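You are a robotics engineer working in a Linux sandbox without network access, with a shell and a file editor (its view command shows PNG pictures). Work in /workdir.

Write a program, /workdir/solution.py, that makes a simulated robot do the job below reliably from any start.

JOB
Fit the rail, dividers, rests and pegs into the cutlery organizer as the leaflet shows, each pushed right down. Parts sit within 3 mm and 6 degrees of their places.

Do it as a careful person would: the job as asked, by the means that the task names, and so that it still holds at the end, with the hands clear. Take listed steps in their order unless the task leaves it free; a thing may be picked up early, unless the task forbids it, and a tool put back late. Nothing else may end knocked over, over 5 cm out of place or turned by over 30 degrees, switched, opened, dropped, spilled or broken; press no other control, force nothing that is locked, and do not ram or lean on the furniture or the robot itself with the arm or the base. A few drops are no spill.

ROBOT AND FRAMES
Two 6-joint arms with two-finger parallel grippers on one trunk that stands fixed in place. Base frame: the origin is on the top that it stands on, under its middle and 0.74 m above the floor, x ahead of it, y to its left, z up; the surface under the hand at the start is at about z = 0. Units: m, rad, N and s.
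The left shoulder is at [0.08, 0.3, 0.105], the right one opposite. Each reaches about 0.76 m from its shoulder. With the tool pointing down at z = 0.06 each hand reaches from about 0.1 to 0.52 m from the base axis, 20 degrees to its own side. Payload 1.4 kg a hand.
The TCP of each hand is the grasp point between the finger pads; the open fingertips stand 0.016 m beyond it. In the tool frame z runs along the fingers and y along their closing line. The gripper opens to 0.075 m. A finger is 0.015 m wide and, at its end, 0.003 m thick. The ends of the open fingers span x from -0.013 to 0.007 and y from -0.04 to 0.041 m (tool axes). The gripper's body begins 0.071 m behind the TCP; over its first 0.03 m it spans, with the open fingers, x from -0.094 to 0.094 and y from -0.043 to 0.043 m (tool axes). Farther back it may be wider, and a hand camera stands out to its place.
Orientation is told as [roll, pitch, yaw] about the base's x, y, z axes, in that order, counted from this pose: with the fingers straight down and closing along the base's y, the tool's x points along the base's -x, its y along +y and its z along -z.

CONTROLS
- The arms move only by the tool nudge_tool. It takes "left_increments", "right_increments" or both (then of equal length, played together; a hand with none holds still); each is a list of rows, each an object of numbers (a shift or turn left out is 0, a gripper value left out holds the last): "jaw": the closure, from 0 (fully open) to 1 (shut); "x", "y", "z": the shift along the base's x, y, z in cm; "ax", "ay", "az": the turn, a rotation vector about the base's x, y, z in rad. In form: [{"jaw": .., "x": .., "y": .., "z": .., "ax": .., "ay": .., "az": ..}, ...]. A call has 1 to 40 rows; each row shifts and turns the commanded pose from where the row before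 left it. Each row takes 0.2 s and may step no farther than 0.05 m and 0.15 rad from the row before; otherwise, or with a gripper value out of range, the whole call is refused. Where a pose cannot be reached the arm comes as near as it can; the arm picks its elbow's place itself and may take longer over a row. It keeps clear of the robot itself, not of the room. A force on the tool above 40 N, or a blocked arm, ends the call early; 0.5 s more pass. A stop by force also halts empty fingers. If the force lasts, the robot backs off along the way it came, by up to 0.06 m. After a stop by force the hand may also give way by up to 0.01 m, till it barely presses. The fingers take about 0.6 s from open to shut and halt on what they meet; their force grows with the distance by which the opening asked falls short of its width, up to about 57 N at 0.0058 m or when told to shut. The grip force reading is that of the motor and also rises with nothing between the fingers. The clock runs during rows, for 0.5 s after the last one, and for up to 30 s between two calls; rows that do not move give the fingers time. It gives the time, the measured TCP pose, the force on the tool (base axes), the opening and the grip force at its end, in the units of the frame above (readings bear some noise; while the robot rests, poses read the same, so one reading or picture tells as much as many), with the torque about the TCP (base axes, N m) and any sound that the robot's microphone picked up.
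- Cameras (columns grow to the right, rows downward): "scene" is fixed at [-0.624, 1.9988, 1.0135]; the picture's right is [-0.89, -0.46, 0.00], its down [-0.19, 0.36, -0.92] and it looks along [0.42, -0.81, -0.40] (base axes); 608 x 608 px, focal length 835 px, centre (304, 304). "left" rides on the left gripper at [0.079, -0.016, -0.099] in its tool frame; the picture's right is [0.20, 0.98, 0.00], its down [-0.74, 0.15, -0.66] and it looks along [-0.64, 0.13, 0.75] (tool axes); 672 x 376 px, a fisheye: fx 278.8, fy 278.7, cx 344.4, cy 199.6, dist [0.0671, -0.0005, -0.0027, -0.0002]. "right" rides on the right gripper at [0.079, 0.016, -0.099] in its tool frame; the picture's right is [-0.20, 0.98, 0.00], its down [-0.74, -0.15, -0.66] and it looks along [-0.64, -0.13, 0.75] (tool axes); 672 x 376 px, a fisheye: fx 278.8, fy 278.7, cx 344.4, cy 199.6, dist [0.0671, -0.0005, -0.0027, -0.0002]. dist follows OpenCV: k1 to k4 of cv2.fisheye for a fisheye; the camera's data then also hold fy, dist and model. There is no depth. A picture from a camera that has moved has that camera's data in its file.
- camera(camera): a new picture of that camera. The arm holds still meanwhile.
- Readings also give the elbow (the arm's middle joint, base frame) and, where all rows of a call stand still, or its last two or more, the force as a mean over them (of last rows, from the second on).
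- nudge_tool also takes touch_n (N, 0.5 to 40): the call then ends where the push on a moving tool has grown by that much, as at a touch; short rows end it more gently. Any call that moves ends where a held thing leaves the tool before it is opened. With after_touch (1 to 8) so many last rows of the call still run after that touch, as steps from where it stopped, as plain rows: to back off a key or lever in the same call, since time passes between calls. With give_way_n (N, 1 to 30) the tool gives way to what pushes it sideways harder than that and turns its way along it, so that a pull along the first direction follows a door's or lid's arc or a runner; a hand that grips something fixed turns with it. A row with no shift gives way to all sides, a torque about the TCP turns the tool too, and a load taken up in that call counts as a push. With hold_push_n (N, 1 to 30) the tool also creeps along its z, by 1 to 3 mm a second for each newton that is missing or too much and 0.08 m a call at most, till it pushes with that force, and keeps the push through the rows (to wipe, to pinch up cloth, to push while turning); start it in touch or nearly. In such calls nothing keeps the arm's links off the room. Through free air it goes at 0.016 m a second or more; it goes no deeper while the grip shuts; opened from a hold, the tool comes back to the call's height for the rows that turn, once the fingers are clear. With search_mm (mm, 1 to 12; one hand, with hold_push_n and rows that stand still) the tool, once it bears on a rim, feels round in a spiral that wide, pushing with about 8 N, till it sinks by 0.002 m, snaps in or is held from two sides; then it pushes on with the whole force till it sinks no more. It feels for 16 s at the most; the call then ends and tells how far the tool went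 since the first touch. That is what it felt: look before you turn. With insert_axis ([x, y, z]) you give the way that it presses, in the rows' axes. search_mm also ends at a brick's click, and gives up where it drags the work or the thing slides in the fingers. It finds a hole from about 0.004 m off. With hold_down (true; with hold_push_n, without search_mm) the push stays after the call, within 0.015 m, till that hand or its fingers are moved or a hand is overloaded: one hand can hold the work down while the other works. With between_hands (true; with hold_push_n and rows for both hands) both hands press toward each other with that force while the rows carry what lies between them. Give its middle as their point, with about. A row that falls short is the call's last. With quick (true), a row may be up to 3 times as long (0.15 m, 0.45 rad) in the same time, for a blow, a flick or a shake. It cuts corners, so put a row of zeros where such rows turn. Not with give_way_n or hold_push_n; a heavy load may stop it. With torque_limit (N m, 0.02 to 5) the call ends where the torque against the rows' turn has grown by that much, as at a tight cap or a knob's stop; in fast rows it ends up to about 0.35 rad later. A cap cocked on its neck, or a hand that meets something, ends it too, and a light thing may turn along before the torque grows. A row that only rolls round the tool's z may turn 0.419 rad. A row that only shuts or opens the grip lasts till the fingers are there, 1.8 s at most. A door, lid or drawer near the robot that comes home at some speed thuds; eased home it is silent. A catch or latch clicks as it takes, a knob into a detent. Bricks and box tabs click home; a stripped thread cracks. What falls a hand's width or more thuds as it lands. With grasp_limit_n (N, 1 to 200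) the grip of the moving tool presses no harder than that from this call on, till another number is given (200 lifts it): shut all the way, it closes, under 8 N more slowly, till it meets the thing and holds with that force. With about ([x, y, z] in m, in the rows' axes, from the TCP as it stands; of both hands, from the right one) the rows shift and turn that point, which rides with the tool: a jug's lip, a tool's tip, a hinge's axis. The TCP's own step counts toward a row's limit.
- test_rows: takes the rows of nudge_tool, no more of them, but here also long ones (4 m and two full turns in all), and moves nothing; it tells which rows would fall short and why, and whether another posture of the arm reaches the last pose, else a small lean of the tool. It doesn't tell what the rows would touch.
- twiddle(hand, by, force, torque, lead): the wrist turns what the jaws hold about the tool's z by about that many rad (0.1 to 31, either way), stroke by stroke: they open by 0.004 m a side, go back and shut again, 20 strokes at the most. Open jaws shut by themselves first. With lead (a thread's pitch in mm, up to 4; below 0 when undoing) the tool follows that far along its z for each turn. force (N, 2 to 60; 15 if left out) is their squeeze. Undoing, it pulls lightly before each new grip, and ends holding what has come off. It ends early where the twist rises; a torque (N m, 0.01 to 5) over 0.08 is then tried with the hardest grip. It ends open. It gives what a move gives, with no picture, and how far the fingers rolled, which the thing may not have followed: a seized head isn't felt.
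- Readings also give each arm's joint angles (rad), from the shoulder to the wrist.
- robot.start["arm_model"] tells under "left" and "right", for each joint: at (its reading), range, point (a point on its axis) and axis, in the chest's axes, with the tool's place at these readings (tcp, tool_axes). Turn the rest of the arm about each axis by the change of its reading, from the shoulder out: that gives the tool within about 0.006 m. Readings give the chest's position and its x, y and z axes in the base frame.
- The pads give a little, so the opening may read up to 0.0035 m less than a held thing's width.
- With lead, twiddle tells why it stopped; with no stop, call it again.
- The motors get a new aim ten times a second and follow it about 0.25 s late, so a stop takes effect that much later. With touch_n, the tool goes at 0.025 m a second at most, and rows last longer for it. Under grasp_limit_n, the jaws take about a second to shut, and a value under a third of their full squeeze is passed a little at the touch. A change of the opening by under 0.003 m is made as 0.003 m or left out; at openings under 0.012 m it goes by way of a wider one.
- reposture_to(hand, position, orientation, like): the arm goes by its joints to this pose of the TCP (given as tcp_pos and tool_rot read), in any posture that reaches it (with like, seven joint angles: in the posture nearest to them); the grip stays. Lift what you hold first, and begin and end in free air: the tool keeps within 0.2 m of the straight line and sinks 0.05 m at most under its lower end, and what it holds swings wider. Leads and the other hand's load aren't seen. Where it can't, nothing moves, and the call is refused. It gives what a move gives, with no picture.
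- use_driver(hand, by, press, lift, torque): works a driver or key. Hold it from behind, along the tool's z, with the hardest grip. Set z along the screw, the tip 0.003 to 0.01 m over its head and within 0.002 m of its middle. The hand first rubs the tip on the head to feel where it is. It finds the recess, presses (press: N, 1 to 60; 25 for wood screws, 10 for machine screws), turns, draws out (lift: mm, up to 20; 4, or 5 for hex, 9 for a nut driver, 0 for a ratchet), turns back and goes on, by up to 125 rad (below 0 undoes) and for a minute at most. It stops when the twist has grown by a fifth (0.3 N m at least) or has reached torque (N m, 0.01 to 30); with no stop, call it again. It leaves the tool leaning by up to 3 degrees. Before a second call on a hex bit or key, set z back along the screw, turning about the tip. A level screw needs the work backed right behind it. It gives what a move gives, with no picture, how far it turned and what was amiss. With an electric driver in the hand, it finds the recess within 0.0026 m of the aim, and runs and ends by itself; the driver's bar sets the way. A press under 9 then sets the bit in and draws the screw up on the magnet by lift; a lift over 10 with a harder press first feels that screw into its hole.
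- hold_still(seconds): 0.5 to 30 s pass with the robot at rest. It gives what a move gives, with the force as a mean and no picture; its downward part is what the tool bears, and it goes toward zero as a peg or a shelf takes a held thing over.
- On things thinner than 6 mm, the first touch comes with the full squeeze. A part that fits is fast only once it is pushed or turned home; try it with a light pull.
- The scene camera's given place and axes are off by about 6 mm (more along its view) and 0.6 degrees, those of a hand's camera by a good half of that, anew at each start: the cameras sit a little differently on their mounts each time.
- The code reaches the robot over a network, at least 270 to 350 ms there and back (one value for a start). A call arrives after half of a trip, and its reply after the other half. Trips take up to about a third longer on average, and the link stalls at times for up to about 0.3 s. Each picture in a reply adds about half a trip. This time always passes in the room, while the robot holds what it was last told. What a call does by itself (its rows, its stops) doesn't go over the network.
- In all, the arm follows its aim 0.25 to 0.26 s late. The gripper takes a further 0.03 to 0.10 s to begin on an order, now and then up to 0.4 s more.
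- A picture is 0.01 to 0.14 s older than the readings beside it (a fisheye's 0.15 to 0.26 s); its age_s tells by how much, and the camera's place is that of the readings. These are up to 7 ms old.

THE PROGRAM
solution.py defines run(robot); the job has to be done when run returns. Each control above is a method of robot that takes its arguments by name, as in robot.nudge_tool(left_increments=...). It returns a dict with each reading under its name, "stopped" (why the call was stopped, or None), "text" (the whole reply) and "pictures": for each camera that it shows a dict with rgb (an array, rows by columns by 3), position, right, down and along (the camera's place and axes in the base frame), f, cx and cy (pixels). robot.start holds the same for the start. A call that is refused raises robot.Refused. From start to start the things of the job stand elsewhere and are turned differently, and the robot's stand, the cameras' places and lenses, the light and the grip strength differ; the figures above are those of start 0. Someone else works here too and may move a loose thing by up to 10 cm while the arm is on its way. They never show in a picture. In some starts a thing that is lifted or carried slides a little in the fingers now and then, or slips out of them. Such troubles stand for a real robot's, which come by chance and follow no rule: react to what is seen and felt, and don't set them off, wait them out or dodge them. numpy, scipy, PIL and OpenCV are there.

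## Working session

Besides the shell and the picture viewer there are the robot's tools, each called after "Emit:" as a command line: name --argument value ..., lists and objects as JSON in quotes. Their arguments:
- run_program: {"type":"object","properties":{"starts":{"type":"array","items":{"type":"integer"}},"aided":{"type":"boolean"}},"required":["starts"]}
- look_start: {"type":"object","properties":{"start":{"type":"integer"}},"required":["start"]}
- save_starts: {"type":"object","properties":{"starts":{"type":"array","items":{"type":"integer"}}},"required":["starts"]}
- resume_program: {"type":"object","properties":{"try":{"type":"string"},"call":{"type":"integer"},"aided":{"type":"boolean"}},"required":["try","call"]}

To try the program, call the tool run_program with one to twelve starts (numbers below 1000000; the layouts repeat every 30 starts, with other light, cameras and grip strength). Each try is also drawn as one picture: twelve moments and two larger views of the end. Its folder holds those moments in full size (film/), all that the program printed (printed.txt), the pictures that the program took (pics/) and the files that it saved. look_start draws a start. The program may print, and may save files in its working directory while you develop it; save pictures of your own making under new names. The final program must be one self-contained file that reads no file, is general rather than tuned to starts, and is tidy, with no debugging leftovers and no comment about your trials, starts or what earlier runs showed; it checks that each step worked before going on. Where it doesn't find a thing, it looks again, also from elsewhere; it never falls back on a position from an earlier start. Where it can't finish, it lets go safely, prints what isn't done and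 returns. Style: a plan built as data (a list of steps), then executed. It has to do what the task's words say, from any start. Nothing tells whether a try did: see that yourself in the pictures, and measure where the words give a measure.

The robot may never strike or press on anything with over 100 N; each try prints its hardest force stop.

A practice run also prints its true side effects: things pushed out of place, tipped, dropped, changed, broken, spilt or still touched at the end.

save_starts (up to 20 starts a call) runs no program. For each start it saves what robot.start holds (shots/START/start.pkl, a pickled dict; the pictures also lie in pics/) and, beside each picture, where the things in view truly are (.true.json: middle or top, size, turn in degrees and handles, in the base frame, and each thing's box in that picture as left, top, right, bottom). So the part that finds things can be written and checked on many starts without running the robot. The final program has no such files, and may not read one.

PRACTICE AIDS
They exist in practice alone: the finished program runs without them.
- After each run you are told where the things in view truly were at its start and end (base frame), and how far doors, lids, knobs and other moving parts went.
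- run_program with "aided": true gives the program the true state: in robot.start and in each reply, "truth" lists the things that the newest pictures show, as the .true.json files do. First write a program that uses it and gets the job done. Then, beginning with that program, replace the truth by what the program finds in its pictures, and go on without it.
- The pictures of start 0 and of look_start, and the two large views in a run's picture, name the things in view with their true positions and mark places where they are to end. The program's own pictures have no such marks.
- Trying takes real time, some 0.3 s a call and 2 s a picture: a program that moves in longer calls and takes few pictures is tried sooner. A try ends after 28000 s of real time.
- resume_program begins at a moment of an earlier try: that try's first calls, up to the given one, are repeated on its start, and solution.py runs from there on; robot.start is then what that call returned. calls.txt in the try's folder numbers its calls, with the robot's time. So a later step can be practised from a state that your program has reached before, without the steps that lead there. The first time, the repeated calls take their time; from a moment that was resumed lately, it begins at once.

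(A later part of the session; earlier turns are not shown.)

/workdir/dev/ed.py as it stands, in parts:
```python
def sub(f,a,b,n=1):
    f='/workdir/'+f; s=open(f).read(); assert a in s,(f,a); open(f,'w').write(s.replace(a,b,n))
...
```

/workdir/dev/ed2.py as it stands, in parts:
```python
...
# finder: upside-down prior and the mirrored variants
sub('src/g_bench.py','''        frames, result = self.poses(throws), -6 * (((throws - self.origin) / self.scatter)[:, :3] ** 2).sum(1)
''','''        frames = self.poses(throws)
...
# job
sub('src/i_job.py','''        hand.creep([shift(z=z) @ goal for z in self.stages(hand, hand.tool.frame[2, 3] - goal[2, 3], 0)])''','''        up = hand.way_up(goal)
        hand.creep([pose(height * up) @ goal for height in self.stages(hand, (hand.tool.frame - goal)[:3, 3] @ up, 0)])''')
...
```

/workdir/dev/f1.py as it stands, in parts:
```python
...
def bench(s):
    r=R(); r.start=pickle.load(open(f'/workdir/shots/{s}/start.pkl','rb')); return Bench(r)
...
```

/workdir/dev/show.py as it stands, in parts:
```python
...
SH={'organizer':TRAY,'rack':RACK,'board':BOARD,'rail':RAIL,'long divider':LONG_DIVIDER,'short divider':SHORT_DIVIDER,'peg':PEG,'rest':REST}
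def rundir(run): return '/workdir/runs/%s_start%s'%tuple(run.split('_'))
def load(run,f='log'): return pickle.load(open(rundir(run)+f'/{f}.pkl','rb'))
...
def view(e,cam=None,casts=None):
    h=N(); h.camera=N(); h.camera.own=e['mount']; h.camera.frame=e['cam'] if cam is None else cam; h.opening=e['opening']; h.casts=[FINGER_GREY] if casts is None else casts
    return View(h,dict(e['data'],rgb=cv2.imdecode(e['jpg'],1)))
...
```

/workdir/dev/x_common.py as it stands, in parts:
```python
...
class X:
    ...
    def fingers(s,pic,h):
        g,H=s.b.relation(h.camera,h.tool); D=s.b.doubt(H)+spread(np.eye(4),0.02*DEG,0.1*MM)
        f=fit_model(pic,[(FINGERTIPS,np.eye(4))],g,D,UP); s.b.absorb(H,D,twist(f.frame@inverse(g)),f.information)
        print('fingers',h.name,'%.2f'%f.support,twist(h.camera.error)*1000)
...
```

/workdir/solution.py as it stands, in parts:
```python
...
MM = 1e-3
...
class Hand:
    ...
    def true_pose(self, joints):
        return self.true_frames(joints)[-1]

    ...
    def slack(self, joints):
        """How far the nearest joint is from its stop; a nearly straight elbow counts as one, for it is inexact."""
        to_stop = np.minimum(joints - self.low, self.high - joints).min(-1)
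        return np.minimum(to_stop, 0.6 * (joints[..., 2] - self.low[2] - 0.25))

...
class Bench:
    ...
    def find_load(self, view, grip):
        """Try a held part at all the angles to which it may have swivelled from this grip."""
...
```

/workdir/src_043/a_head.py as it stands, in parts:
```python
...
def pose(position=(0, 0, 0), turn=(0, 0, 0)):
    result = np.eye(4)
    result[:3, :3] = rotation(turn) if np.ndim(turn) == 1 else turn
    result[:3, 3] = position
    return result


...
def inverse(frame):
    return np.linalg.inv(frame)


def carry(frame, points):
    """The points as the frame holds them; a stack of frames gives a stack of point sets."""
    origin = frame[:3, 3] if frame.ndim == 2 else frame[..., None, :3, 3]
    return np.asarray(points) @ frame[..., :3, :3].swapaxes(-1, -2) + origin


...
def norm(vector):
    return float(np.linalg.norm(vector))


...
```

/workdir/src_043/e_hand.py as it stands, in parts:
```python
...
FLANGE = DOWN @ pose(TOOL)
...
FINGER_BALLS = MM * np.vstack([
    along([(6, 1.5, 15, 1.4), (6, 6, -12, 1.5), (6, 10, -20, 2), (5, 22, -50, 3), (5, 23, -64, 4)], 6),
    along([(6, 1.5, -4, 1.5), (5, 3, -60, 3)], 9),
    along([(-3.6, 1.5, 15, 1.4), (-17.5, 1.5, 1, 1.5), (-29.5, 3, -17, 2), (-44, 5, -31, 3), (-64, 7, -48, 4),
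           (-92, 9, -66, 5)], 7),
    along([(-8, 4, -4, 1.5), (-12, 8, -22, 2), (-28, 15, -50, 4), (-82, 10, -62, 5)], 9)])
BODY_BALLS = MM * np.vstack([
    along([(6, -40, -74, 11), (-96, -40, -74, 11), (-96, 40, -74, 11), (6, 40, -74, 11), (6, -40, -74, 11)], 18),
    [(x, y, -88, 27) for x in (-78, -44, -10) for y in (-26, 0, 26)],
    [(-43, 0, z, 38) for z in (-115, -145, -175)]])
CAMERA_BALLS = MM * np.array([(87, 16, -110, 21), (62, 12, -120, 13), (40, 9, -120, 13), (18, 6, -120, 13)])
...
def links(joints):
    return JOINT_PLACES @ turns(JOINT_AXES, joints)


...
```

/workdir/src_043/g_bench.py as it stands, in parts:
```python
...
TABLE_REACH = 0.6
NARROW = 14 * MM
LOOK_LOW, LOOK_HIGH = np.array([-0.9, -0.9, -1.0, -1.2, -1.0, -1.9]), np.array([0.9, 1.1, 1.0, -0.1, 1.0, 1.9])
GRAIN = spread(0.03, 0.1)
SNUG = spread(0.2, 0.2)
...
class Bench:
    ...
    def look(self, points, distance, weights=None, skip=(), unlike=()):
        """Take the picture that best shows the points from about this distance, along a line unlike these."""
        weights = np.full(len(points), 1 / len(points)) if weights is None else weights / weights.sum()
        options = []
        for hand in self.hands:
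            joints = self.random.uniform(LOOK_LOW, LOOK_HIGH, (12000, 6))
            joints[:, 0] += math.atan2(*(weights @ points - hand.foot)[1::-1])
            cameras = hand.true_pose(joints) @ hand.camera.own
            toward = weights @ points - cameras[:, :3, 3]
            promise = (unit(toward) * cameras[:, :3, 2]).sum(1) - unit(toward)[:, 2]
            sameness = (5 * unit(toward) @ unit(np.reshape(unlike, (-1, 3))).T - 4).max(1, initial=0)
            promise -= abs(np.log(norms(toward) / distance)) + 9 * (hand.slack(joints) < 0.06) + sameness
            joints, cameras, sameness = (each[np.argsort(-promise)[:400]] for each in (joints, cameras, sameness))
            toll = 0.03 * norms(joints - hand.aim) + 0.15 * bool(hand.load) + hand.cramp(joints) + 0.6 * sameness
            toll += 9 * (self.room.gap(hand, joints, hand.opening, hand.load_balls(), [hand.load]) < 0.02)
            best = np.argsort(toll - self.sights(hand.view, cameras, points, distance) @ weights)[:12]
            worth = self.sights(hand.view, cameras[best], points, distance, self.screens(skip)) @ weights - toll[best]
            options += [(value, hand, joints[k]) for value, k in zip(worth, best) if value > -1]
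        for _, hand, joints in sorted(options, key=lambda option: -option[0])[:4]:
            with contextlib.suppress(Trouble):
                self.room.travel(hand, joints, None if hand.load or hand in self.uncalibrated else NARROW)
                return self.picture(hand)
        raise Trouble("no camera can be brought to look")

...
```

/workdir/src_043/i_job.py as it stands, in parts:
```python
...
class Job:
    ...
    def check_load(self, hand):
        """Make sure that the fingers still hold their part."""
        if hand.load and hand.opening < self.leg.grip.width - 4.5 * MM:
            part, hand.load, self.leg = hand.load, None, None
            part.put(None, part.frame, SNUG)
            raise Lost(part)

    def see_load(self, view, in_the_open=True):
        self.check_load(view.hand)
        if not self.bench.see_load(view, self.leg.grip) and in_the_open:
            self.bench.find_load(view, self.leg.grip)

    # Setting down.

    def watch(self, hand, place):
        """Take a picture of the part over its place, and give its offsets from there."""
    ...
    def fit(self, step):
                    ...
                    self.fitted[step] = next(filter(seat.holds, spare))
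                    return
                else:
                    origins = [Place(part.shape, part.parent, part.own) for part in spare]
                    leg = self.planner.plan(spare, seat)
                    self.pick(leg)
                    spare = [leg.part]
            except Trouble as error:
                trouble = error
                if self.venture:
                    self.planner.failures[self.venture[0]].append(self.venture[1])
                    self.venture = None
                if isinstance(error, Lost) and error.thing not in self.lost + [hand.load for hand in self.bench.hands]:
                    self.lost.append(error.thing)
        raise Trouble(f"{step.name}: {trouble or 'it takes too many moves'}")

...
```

```bash
cd /workdir; cat src/h_plan.py
```

```text
# ---------------------------------------------------------------- grips and places

PLAY = 7 * MM
CLEAR = 40 * MM
LEG_COST = 6.0
HANDOVERS = 3
MEETING_LOW, MEETING_HIGH = (0.2, -0.15, 0.1, -math.pi, -0.4), (0.42, 0.15, 0.24, math.pi, 0.4)  # x, y, z, yaw, roll

Grip = collections.namedtuple("Grip", "tool width cost")

# One carry of a part. `places` are its seat, its origin and the stopovers, `to_go` the cost left from each.
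# A part that has to change hands on the way has so many `handovers` left to try.
Leg = collections.namedtuple("Leg", "cost part hand grip places to_go handovers", defaults=[0])
SEAT, ORIGIN = 0, 1


def cost_of(leg):
    return leg.cost


def tool_at(x, z, yaw, tilt):
    """A tool pose in a part's frame: the TCP at x, z (mm), the wrist tilted toward the camera's side."""
    return flat(x * MM, 0, yaw, z * MM) @ turn(y=-tilt) @ DOWN


def tilt_cost(tilt):
    return ((tilt - 0.2) / 0.4) ** 2


def plate_grips(length, notches):
    """Grips on a plate's faces. The camera should see enough of the plate to tell where its far end is,
    and an end or a notch, to tell if it slides."""
    def cost(x, ahead):
        shown = min(80, length / 2 - x * ahead)
        marked = any(15 < (mark - x) * ahead < 70 for mark in (-length / 2, *notches, length / 2))
        return 1.5 * ((length / 2 + abs(x)) / shown / 3) ** 2 + 4 * (not marked) + (x / 120) ** 2

    reach = length / 2 - 22
    return [Grip(tool_at(x, 35, yaw, tilt), 6 * MM, cost(x, -math.cos(yaw)) + tilt_cost(tilt))
            for x in np.linspace(-reach, reach, 1 + 2 * max(2, round(reach / 14)))
            if all(abs(x - notch) > 16 for notch in notches)
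            for yaw in (0, math.pi) for tilt in (-0.3, -0.1, 0.05, 0.2, 0.35, 0.5, 0.62)]


def edge_grips(length, notches):
    """Grips on the two long edges of a plate that lies on its face, which leave room for the other hand."""
    faces = [shift(z=22 * MM) @ turn(x=angle * DEG) for angle in (-90, 90)]
    return [Grip(face @ tool_at(x, 14, math.pi * (x < 0), tilt), 44 * MM, (tilt / 0.2) ** 2)
            for x in (-70, -45, -16, 23, 45, 70) if abs(x) < length / 2 and all(abs(x - notch) > 9 for notch in notches)
            for face in faces for tilt in (-0.2, 0, 0.2, 0.4)]


def end_grip(z, tilt):
    """A grip on a rest's two ends, from above or from its side; one halfway between stands a lying rest up."""
    return Grip(shift(0, -10 * MM * np.clip(tilt / 0.7, -1, 1)) @ tool_at(0, z, math.pi / 2, tilt), 45.6 * MM, 2)


def prong_grip(x, yaw, tilt):
    """A grip on a lying rest, from its underside to an outer prong, good only to move it to a better spot."""
    return Grip(shift(z=14.9 * MM) @ turn(x=90 * DEG) @ tool_at(x, 10.5, yaw, tilt), 29.8 * MM, 4 + tilt_cost(tilt))


def side_grip(z, tilt):
    """A grip with the fingertips on a lying peg; one that is aslant stands the peg up."""
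    return Grip(shift(-10 * MM * np.sign(tilt)) @ tool_at(0, z, 0, tilt), 17.8 * MM, 5)


TILTS = np.arange(-27, 28) * 0.075
GRIPS = {
    RAIL: plate_grips(368, SLOTS),
    LONG_DIVIDER: plate_grips(248, ()),
    SHORT_DIVIDER: plate_grips(73, ()),
    PEG: [Grip(tool_at(0, 52, 0, tilt), 17.8 * MM, min(tilt_cost(tilt), 4)) for tilt in TILTS]
    + [side_grip(z, tilt) for z in (18, 36, 54) for tilt in TILTS if abs(tilt) > 0.5],
    REST: [Grip(tool_at(x, z, 0, tilt), 17.8 * MM, tilt_cost(tilt) + (x / 12) ** 2 + (z - 23) / 8)
           for x in (-12, -6, 0, 6, 12) for z in (23, 27) for tilt in np.arange(-4, 8) * 0.1]
    + [end_grip(z, tilt) for z in (12, 18, 24) for tilt in TILTS]
    + [prong_grip(x, yaw, tilt) for x in (-19, 19) for yaw in (0, math.pi) for tilt in (0, 0.2, 0.4)],
}
EDGE_GRIPS = {
    RAIL: edge_grips(368, SLOTS),
    LONG_DIVIDER: edge_grips(248, [RAIL_Y]),
    SHORT_DIVIDER: edge_grips(73, [-25.5]),
}


class Place:
    """A pose for a part of this shape, in a fixture or on the table.

    `gates` are the heights above it at which the part must pass a narrow spot on its way down,
    and `rise` is the height at which it is free.
    """

    def __init__(self, shape, fixture, local):
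        self.shape, self.fixture, self.local = shape, fixture, local
        in_tray, pinned = fixture is not None and fixture.shape is TRAY, shape in PINNED
        self.rise = (RIM - FLOOR + 6 + PIN * pinned) * MM if in_tray else CLEAR
        if fixture is None:
            self.gates = []
        elif pinned:
            self.gates = [44 * MM, PIN * MM] if in_tray and shape is REST else [PIN * MM]
        elif in_tray:
            self.gates = [44 * MM] if shape is RAIL else [44 * MM, 22 * MM]
        else:
            self.gates = [15 * MM]

    @property
    def frame(self):
        return self.local if self.fixture is None else self.fixture.frame @ self.local

    def nearest_turn(self, frame):
        return min(self.shape.turns, key=lambda other: norm(self.frame @ other - frame))

    def holds(self, part):
        off = inverse(self.frame @ self.nearest_turn(part.frame)) @ part.frame
        askew = norm(rotvec(off)) * (part.shape is not PEG)
        return part.parent is self.fixture and norm(off[:3, 3]) < 2.5 * MM and askew < 4 * DEG


class Planner:
    """Chooses the hand and the grip for a part, and stopovers where no single grip will do.

    It shuns tool poses like those in `failures`, at which something has gone wrong.
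    """

    def __init__(self, bench):
        self.bench, self.room = bench, bench.room
        self.failures = {hand: [] for hand in bench.hands}

    def efforts(self, hand, part, places, grips):
        """How hard each grip is at each place and each of the part's turns; infinite where it can't be done."""
        frames = np.array([place.frame for place in places])
        tools = frames[:, None, None] @ part.shape.turns @ np.array([[grip.tool] for grip in grips])
        widths, rises = np.array([grip.width for grip in grips]), np.array([place.rise for place in places])
        aslant = abs(frames[:, 2, :3]).max(1) < 0.99
        result = np.full(tools.shape[:3], np.inf)
        index = np.argwhere((tools[..., 2, 2] < -0.4) & (abs(tools[..., 2, 1]) < 0.2 + 0.6 * aslant[:, None, None]))
        for chunk in np.array_split(index, 1 + len(index) // 300):
            low = tools[tuple(chunk.T)]
            joints = hand.solve(np.array([low, low + np.multiply.outer(rises[chunk[:, 0]], shift(z=1) - shift())]))
            slack = hand.slack(joints).min(0)
            good = slack > 0.025
            if good.any():
                gap = self.room.gap(hand, joints[0, good], widths[chunk[good, 1]] + 2 * PLAY, skip=[part])
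                cost = (0.1 / slack[good]) ** 2 + (low[good, 2, 1] / 0.1) ** 2
                cost += (7 * MM / (np.maximum(gap, 0) + 2 * MM)) ** 2 + 3 * np.maximum(-gap, 0) / MM
                cost += 2 * LEG_COST * hand.cramp(joints[:, good]).max(0)
                for failed in self.failures[hand]:
                    cost += LEG_COST * np.exp(-(((low[good] - failed) * (2, 2, 2, 50)) ** 2).sum((1, 2)))
                result[tuple(chunk[good].T)] = np.where(gap > -1.5 * MM, cost, np.inf)
        return result

    def table(self, part, places, wanted):
        """Efforts at the best turn, by place, hand and grip; grips that aren't wanted are left infinite."""
        grips = GRIPS[part.shape]
        result = np.full((len(places), *wanted.shape), np.inf)
        for k, hand in enumerate(self.room.hands):
            if wanted[k].any() and places:
                chosen = list(itertools.compress(grips, wanted[k]))
                result[:, k, wanted[k]] = self.efforts(hand, part, places, chosen).min(2)
        return result + [grip.cost / 2 for grip in grips]

    def free(self, part, places):
        """Those of the places at which the part would be clear of all else."""
        def is_free(place):
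            balls = np.hstack([carry(place.frame, part.shape.balls[:, :3]), part.shape.balls[:, 3:]])
            gap = self.room.ball_gaps(balls, self.room.solids([part, place.fixture])).min()
            on_table = (abs(balls[:, 1] - self.bench.middle) < TABLE_REACH).all()
            return on_table and gap > (8 if place.fixture else 18) * MM

        return list(filter(is_free, places))

    def table_spots(self, part, attitude):
        across = self.bench.middle + np.arange(-0.56, 0.57, 0.07)
        spots = grid((0.11, 0.16, 0.23, 0.3, 0.37), across, np.arange(0, 360, 45) * DEG)
        return self.free(part, [Place(part.shape, None, flat(*spot) @ attitude) for spot in spots])

    def stopovers(self, part):
        """Free holes for a part with a pin; free spots on the table for one that can stay as it lies or stands."""
        places, shape = [], part.shape
        if shape in PINNED:
            yaws = np.arange(0, 180, 22.5 if shape is REST else 180) * DEG
            places += self.free(part, [Place(shape, self.bench.board, flat(x, y, yaw, z))
                                       for x, y, _, z in BOARD.holes for yaw in yaws])
        if shape not in PINNED or part.frame[2, 2] < 0.5:
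            places += self.table_spots(part, ATTITUDES[shape][shape in PINNED])
        return places

    def last_resorts(self, part):
        """Spots at which a held part can be laid on the table, however it lies in the fingers."""
        attitude = tool_at(0, 0, 0, 0.2) @ part.own
        lowest = (carry(attitude, part.shape.balls[:, :3])[:, 2] - part.shape.balls[:, 3]).min()
        return self.table_spots(part, shift(z=max(-lowest, 20 * MM)) @ attitude)

    @staticmethod
    def tolls(part, places):
        return np.array([2 * norm((place.frame - part.frame)[:2, 3]) + (place.fixture is None) for place in places])

    def first_leg(self, part, seat, stages):
        """The first leg of the cheapest way to the seat with up to so many legs; with no way, its cost is infinite."""
        grips, places = GRIPS[part.shape], [seat, Place(part.shape, part.parent, part.own)]
        wanted = np.ones((len(self.room.hands), len(grips)), bool)
        efforts = self.table(part, places, wanted)
        if stages > 1:
            places += self.stopovers(part)
            wanted = wanted if stages > 2 else np.isfinite(efforts).any(0)
            efforts = np.concatenate([efforts, self.table(part, places[2:], wanted)])
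        to_go = np.where(np.arange(len(places)) == SEAT, 0, np.inf)
        for _ in range(stages):
            costs = efforts + (efforts + to_go[:, None, None]).min(0) + LEG_COST
            to_go = np.minimum(to_go, costs.min((1, 2)) + self.tolls(part, places))
        side, number = np.unravel_index(costs[ORIGIN].argmin(), costs[ORIGIN].shape)
        hand, grip = self.room.hands[side], grips[number]
        best_turn = part.shape.turns[self.efforts(hand, part, [places[ORIGIN]], [grip]).argmin()]
        return Leg(to_go[ORIGIN], part, hand, grip._replace(tool=best_turn @ grip.tool), places, to_go)

    def pickup(self, part, seat):
        """The easiest leg that picks up a plate, however it lies, to hand it over."""
        grips, places = GRIPS[part.shape] + EDGE_GRIPS[part.shape], [seat, Place(part.shape, part.parent, part.own)]
        efforts = np.array([self.efforts(hand, part, [places[ORIGIN]], grips).ravel() for hand in self.room.hands])
        costs = efforts + [grip.cost for grip in grips]
        side, number = np.unravel_index(costs.argmin(), costs.shape)
        return Leg(costs.min(), part, self.room.hands[side], grips[number], places, np.array([0, LEG_COST]), HANDOVERS)

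    def meeting(self, leg):
        """The other hand's leg, and the joint angles at which this hand holds its plate upright for it."""
        part, giver, taker, grips = leg.part, leg.hand, self.room.other(leg.hand), GRIPS[leg.part.shape]
        *middles, yaws, rolls = self.bench.random.uniform(MEETING_LOW, MEETING_HIGH, (3000, 5)).T
        frames = turns(2, yaws) @ turns(0, rolls)
        frames[:, :3, 3] = np.transpose(middles)
        joints = giver.solve(frames @ inverse(part.own))
        good = np.flatnonzero((giver.slack(joints) > 0.15) & (giver.cramp(joints) == 0))[:300]
        good = good[self.room.gap(giver, joints[good], giver.opening, giver.load_balls(), [part]) >= FAR][:60]
        seating = self.efforts(taker, part, [leg.places[SEAT]], grips).ravel()
        onward = np.minimum(seating, 3 * LEG_COST) + [grip.cost for grip in grips]
        options, back = [], HANDOVERS * np.isinf(seating).all()
        for k in good:
            places = [leg.places[SEAT], Place(part.shape, None, frames[k])]
            with self.room.beside(giver, joints[k]):
                costs = self.efforts(taker, part, [places[ORIGIN]], grips).ravel() + onward + 10 * frames[k, 2, 3]
            taking = Leg(costs.min(), part, taker, grips[costs.argmin()], places, np.array([0, np.inf]), back)
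            options.append((taking, joints[k]))
        if not any(np.isfinite(option.cost) for option, _ in options):
            raise Trouble(f"the {part.name} can't be handed over")
        return min(options, key=lambda option: option[0].cost)

    def plan(self, parts, seat):
        """The first leg for whichever of these parts is easiest to bring to the seat."""
        for stages in (1, 2, 3):
            best = min((self.first_leg(part, seat, stages) for part in parts), key=cost_of)
            if best.cost < (stages + 1) * LEG_COST + 3 * stages - 1:
                break
        if not np.isfinite(best.cost) and seat.shape in EDGE_GRIPS:
            best = min((self.pickup(part, seat) for part in parts), key=cost_of)
        if not np.isfinite(best.cost):
            raise Lost(self.bench.random.choice(parts), "can't be brought to its seat with any grip")
        return best

    def destination(self, leg):
        """Where to take the part as it now lies in the hand."""
        part, grip = leg.part, leg.grip._replace(tool=inverse(leg.part.own))
        costs = self.efforts(leg.hand, part, leg.places, [grip])[:, 0] + leg.to_go[:, None]
        places = leg.places
        for spares, toll in ((self.stopovers, 3), (self.last_resorts, 5)):
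            if costs.min() > leg.cost + toll * LEG_COST and (spare := spares(part)):
                extra = self.efforts(leg.hand, part, spare, [grip])[:, 0] + self.tolls(part, spare)[:, None]
                places, costs = places + spare, np.vstack([costs, extra + leg.cost + (toll - 0.5) * LEG_COST])
        if not np.isfinite(costs.min()):
            raise Trouble(f"the {part.name} can't be set down as it is held")
        number, best_turn = np.unravel_index(costs.argmin(), costs.shape)
        return Place(part.shape, places[number].fixture, places[number].local @ part.shape.turns[best_turn])
```

```bash
cd /workdir/dev; cat > nd.py <<'E'
from show import *
for r in sys.argv[1:]:
    L=load(r); first={}; out=[]
    held=lambda e: e['load'] is not None
    seen={}
    for i,e in enumerate(L):
        for t in e['truth'] or []:
            c=np.array(t['centre']); key=t['name']
            S=seen.setdefault(key,[])
            if c[2]>0.047 and key!='leaflet': continue
            if S and min(norm(c-s) for s in S)>0.006:
                near=[j for j in range(max(0,i-3),i+1) if L[j]['load'] is not None and norm(carry(L[j]['things'][L[j]['load']][1],SH[L[j]['things'][L[j]['load']][0]].middle)[:2]-c[:2])<0.04]
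                if not near and i>20: out.append((i,key,c))
            S.append(c)
    if out: print(r,[(i,k,(c*1000).round().tolist()) for i,k,c in out][:5])
E
python3 nd.py $(for s in 123 124 125 126 127 128 129 130 131 132 133 134; do echo 043_$s; done) $(seq -f 044_%g 135 146) 2>&1 | cut -c1-330
```

```text
043_134 [(79, 'cutlery rest', [310.0, -694.0, 9.0])]
```

```bash
cd /workdir/dev; sed -i 's/ and i>20//' nd.py; cat > nd2.py <<'E'
from show import *
import json,glob
for r in sys.argv[1:]:
    L=load(r); lay=int(r.split('_')[1])%30
    start=[]
    for f in glob.glob(f'/workdir/shots/{lay}/pics/*.true.json'):
        d=json.load(open(f)); start+=d if isinstance(d,list) else d.get('things',d)
    out={}
    for i,e in enumerate(L):
        if e['load'] is not None: break
        for t in e['truth'] or []:
            d=min([norm(np.array(t['centre'])-s['centre']) for s in start if s['name']==t['name']],default=9)
            if d>0.004 and t['name']!='leaflet': out.setdefault((t['name'],tuple(t['centre'])),(i,round(d*1000)))
    if out: print(r,out)
E
python3 nd2.py $(seq -f 043_%g 123 134) $(seq -f 044_%g 135 146) 2>&1 | cut -c1-330
```

```text
043_123 {('worn cartridge', (0.198, 0.84, 0.034)): (3, 9000)}
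043_125 {('worn cartridge', (0.198, 0.84, 0.034)): (5, 9000)}
043_126 {('cutlery rest', (0.135, 0.015, 0.02)): (0, 110)}
043_128 {('cutlery rest', (0.2, -0.22, 0.025)): (0, 107)}
043_131 {('cutlery rest', (0.053, -0.101, 0.02)): (3, 95), ('cutlery rest', (0.072, -0.074, 0.009)): (11, 61)}
043_134 {('dish peg', (0.315, -0.52, 0.043)): (0, 55), ('worn cartridge', (0.198, 0.84, 0.034)): (4, 9000)}
044_138 {('cutlery rest', (0.132, -0.204, 0.02)): (0, 153)}
```

```bash
cd /workdir/dev; python3 - <<'E'
from show import *
L=load('043_131'); M=load('043_131','moves')
for i,e in enumerate(L[:18]):
    print(i,e['hand'],e['call'],(e['cam'][:3,3]*1000).round(),[(t['centre'],t['yaw'],t.get('tilt')) for t in e['truth'] if t['name']=='cutlery rest'])
E
head -40 ../runs/043_start131/calls.txt | cut -c1-120 | tail -28
```

```text
0 left 0 [320. 282. 217.] [([-0.033, 0.113, 0.02], 119.0, 0), ([0.097, -0.018, 0.009], -97.0, 90)]
1 right 0 [ 323. -281.  225.] [([-0.033, 0.113, 0.02], 119.0, 0), ([0.097, -0.018, 0.009], -97.0, 90)]
2 left 5 [207. 532. 404.] [([-0.033, 0.113, 0.02], 119.0, 0), ([0.097, -0.018, 0.009], -97.0, 90)]
3 right 10 [292.   1. 396.] [([-0.033, 0.113, 0.02], 119.0, 0), ([0.097, -0.018, 0.009], -97.0, 90), ([0.053, -0.101, 0.02], 137.0, 0)]
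4 right 13 [ 161. -182.  437.] [([-0.033, 0.113, 0.02], 119.0, 0), ([0.097, -0.018, 0.009], -97.0, 90), ([0.053, -0.101, 0.02], 137.0, 0)]
5 right 16 [ 203. -560.  328.] [([-0.033, 0.113, 0.02], 119.0, 0), ([0.097, -0.018, 0.009], -97.0, 90), ([0.053, -0.101, 0.02], 137.0, 0)]
6 left 21 [239. 276. 329.] [([-0.033, 0.113, 0.02], 119.0, 0), ([0.097, -0.018, 0.009], -97.0, 90), ([0.053, -0.101, 0.02], 137.0, 0)]
7 left 24 [267. 404. 315.] [([-0.033, 0.113, 0.02], 119.0, 0), ([0.097, -0.018, 0.009], -97.0, 90), ([0.053, -0.101, 0.02], 137.0, 0)]
8 left 27 [250.  55. 300.] [([-0.033, 0.113, 0.02], 119.0, 0), ([0.097, -0.018, 0.009], -97.0, 90), ([0.053, -0.101, 0.02], 137.0, 0)]
9 left 30 [111. -36. 308.] [([-0.033, 0.113, 0.02], 119.0, 0), ([0.097, -0.018, 0.009], -97.0, 90), ([0.053, -0.101, 0.02], 137.0, 0)]
10 left 33 [ 69.  84. 160.] [([-0.033, 0.113, 0.02], 119.0, 0), ([0.097, -0.018, 0.009], -97.0, 90), ([0.053, -0.101, 0.02], 137.0, 0)]
11 left 36 [ 30. -82. 171.] [([-0.033, 0.113, 0.02], 119.0, 0), ([0.097, -0.018, 0.009], -97.0, 90), ([0.072, -0.074, 0.009], 161.0, 90)]
12 left 39 [ 75.  10. 192.] [([-0.033, 0.113, 0.02], 119.0, 0), ([0.097, -0.018, 0.009], -97.0, 90), ([0.072, -0.074, 0.009], 161.0, 90)]
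13 left 42 [-14. 180. 220.] [([-0.033, 0.113, 0.02], 119.0, 0), ([0.097, -0.018, 0.009], -97.0, 90), ([0.072, -0.074, 0.009], 161.0, 90)]
14 left 45 [120. 144. 171.] [([-0.033, 0.113, 0.02], 119.0, 0), ([0.097, -0.018, 0.009], -97.0, 90), ([0.072, -0.074, 0.009], 161.0, 90)]
15 left 48 [247. -64. 290.] [([-0.033, 0.113, 0.02], 119.0, 0), ([0.097, -0.018, 0.009], -97.0, 90), ([0.072, -0.074, 0.009], 161.0, 90)]
16 left 51 [  66. -116.  212.] [([-0.033, 0.113, 0.02], 119.0, 0), ([0.097, -0.018, 0.009], -97.0, 90), ([0.072, -0.074, 0.009], 161.0, 90)]
17 left 54 [178. -23. 207.] [([-0.033, 0.113, 0.02], 119.0, 0), ([0.097, -0.018, 0.009], -97.0, 90), ([0.072, -0.074, 0.009], 161.0, 90)]
13 40.2 s camera
14 44.4 s test_rows
15 50.2 s nudge_tool
16 50.5 s camera
17 54.8 s test_rows
18 61.0 s nudge_tool
19 61.3 s test_rows
20 67.3 s nudge_tool
21 67.6 s camera
22 69.7 s test_rows
23 72.8 s nudge_tool
24 73.0 s camera
25 75.2 s test_rows
26 79.8 s nudge_tool
27 80.2 s camera
28 82.5 s test_rows
29 85.5 s nudge_tool
30 85.8 s camera
31 86.7 s test_rows
32 91.5 s nudge_tool
33 91.8 s camera
34 93.8 s test_rows
35 99.5 s nudge_tool
36 99.7 s camera
37 101.1 s test_rows
38 109.9 s nudge_tool
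39 110.2 s camera
40 111.3 s test_rows
```

```bash
cd /workdir/dev; python3 - <<'E'
from show import *
import glob
L=load('043_131')
for i in (9,10,11,12):
    e=L[i]; T=e['cam']@inverse(e['mount']); print(i,(carry(T,[(0,0,0.016)])*1000).round(), (carry(T,BODY_BALLS[:,:3])[:,2]-BODY_BALLS[:,3]).min().round(3))
# lowest fingertip of look poses before first pick
lows=[]
for r in ['043_%d'%s for s in range(123,135)]+['044_%d'%s for s in range(135,147)]:
    L=load(r); tr=open(rundir(r)+'/trace.txt').read().split('\n')
    n=min(int(l.split(' p')[1].split(']')[0]) for l in tr if '] pick ' in l)
    z=[round(1000*(carry(e['cam']@inverse(e['mount']),np.vstack([FINGER_BALLS,BODY_BALLS])[:,:3])[:,2]-np.vstack([FINGER_BALLS,BODY_BALLS])[:,3]).min()) for e in L[2:n+1]]
    print(r,sorted(z)[:5])
E
```

```text
9 [[152. -66. 182.]] 0.21
10 [[134.   2.  73.]] 0.134
11 [[ 59. -87.  38.]] 0.071
12 [[ 47. -76.  91.]] 0.135
043_123 [53, 66, 79, 80, 85]
043_124 [33, 62, 63, 71, 73]
043_125 [53, 56, 71, 83, 83]
043_126 [68, 71, 90, 97, 97]
043_127 [72, 78, 80, 88, 89]
043_128 [41, 56, 71, 71, 74]
043_129 [42, 64, 81, 94, 99]
043_130 [61, 67, 68, 82, 83]
043_131 [36, 51, 70, 71, 89]
043_132 [68, 74, 83, 84, 91]
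043_133 [79, 82, 85, 94, 94]
043_134 [41, 53, 79, 83, 88]
044_135 [40, 43, 66, 66, 70]
044_136 [49, 71, 79, 83, 89]
044_137 [59, 75, 77, 77, 84]
044_138 [65, 69, 72, 80, 85]
044_139 [62, 69, 84, 89, 92]
044_140 [69, 83, 84, 90, 98]
044_141 [37, 68, 69, 81, 84]
044_142 [75, 76, 77, 79, 90]
044_143 [49, 54, 67, 77, 91]
044_144 [79, 79, 81, 85, 105]
044_145 [50, 51, 71, 79, 82]
044_146 [70, 79, 80, 81, 84]
```

```bash
cd /workdir/dev; cat > lo.py <<'E'
from show import *
def read_pose(j,side):
    return functools.reduce(np.matmul,np.moveaxis(links(j),-3,0),pose((0.06,0.3*side,0.105)))@FLANGE
B=np.vstack([FINGER_BALLS,BODY_BALLS,CAMERA_BALLS])
for r in sys.argv[1:]:
    M=load(r,'moves'); tr=open(rundir(r)+'/trace.txt').read().split('\n')
    n=min(int(l[1:].split(' ')[0]) for l in tr if '] pick ' in l); out=[]
    for m in M:
        if m['call']<=n and len(m['path'])>2:
            z=(carry(read_pose(m['path'],1 if m['hand']=='left' else -1),B[:,:3])[...,2]-B[:,3]).min(1)*1000
            if z.min()<min(z[0],z[-1])-3 and z.min()<110: out.append((round(z[0]),round(z.min()),round(z[-1])))
    print(r,out)
E
python3 lo.py $(seq -f 043_%g 123 134) $(seq -f 044_%g 135 146) | grep -v '\[\]'
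```

```text
044_137 [(77, 61, 77)]
044_140 [(149, 99, 104)]
```

```bash
cd /workdir/dev; python3 - <<'E'
from ed import *
sub('src/g_bench.py',"""NARROW = 14 * MM
""","""NARROW = 14 * MM
OVER_ALL = 80 * MM  # a hand that looks stays this high, clear of parts that aren't found yet
""")
sub('src/g_bench.py',"""            cameras = hand.true_pose(joints) @ hand.camera.own
""","""            tools = hand.true_pose(joints)
            cameras, unfit = tools @ hand.camera.own, (hand.slack(joints) < 0.06) | (tools[:, 2, 3] < OVER_ALL)
""")
sub('src/g_bench.py',"9 * (hand.slack(joints) < 0.06) + sameness","9 * unfit + sameness")
E
cd ..; sed -i 's/OVER_ALL/LOOK_HEIGHT/' src/g_bench.py; grep -n "LOOK_HEIGHT\|unfit" src/g_bench.py; awk 'length>120{print FILENAME": "FNR": "length}' src/*.py; python3 -m pyflakes --version 2>/dev/null; dev/mk.sh; python3 - <<'E'
import ast,re,collections
s=open('/workdir/solution.py').read(); t=ast.parse(s)
names=collections.Counter(re.findall(r'[A-Za-z_]\w*',s))
for n in ast.walk(t):
    if isinstance(n,(ast.FunctionDef,ast.ClassDef)) and names[n.name]<2 and not n.name.startswith('__'): print('unused',n.name)
    if isinstance(n,ast.Name) and isinstance(n.ctx,ast.Store) and names[n.id]<2: print('unused',n.id,n.lineno)
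    if isinstance(n,ast.Attribute) and isinstance(n.ctx,ast.Store) and names[n.attr]<2: print('unused attr',n.attr,n.lineno)
print([l.strip() for l in s.split('\n') if re.search(r'open\(|truth|pickle|print\(|\bstart \d|trial runs|TODO',l)])
E
```

```text
9:LOOK_HEIGHT = 80 * MM  # a hand that looks stays this high, clear of parts that aren't found yet
408:            cameras, unfit = tools @ hand.camera.own, (hand.slack(joints) < 0.06) | (tools[:, 2, 3] < LOOK_HEIGHT)
412:            promise -= abs(np.log(norms(toward) / distance)) + 9 * unfit + sameness
2296 solution.py
unused run
['def footprint(self, view, fixture):', 'found.append(self.footprint(view, fixture))', '_, hint = self.footprint(view, fixture)', 'print(f"Stopped, because {trouble}.")', 'print("Not done: " + ", ".join(undone) if undone else "All parts are fitted.")']
```

```bash
cd /workdir; ls runs/033_start100/pics | head -6; ls runs/033_start100/pics | wc -l; ls runs/043_start134/pics | head -4; ls runs/033_start100; grep -v "test_rows$\|camera$\|nudge_tool$" runs/043_start134/calls.txt | head -5
```

```text
000_left.json
000_left.png
000_right.json
000_right.png
000_scene.json
000_scene.png
340
000_left.json
000_left.png
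000_right.json
000_right.png
calls.txt
film
film.png
pics
printed.txt
solution.py
```

```bash
cd /workdir/dev; python3 - <<'E'
from ed import *
sub('src/i_job.py',"""        self.check_load(view.hand)
        if not self.bench.see_load(view, self.leg.grip) and in_the_open:
            self.bench.find_load(view, self.leg.grip)
""","""        self.check_load(view.hand)
        part, before = self.leg.part, inverse(self.leg.part.own)
        if not self.bench.see_load(view, self.leg.grip) and in_the_open:
            self.bench.find_load(view, self.leg.grip)
        if (slid := norm((inverse(part.own) - before)[:3, 3])) > 3 * MM:
            print(f"The {part.name} has slid by {slid / MM:.0f} mm in the fingers.")
""")
sub('src/i_job.py',"""                trouble = error
""","""                trouble = error
                print(f"Trying again at {step.name}, because {trouble}.")
""")
E
cd ..; grep -n "see_load" src/i_job.py; dev/mk.sh; rm -rf src_045; cp -r src src_045; md5sum solution.py
```

```text
150:        self.see_load(self.bench.picture(leg.hand))
160:        self.see_load(self.bench.picture(giver))
171:        self.see_load(self.bench.picture(holder))
180:    def see_load(self, view, in_the_open=True):
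183:        if not self.bench.see_load(view, self.leg.grip) and in_the_open:
194:        self.see_load(view, misfit(hand.load, place.frame)[:, 2].min() > max(place.gates, default=0) + 2 * MM)
2300 solution.py
4e5fb98f446d8e9bb80ca1774809ed91  solution.py
```

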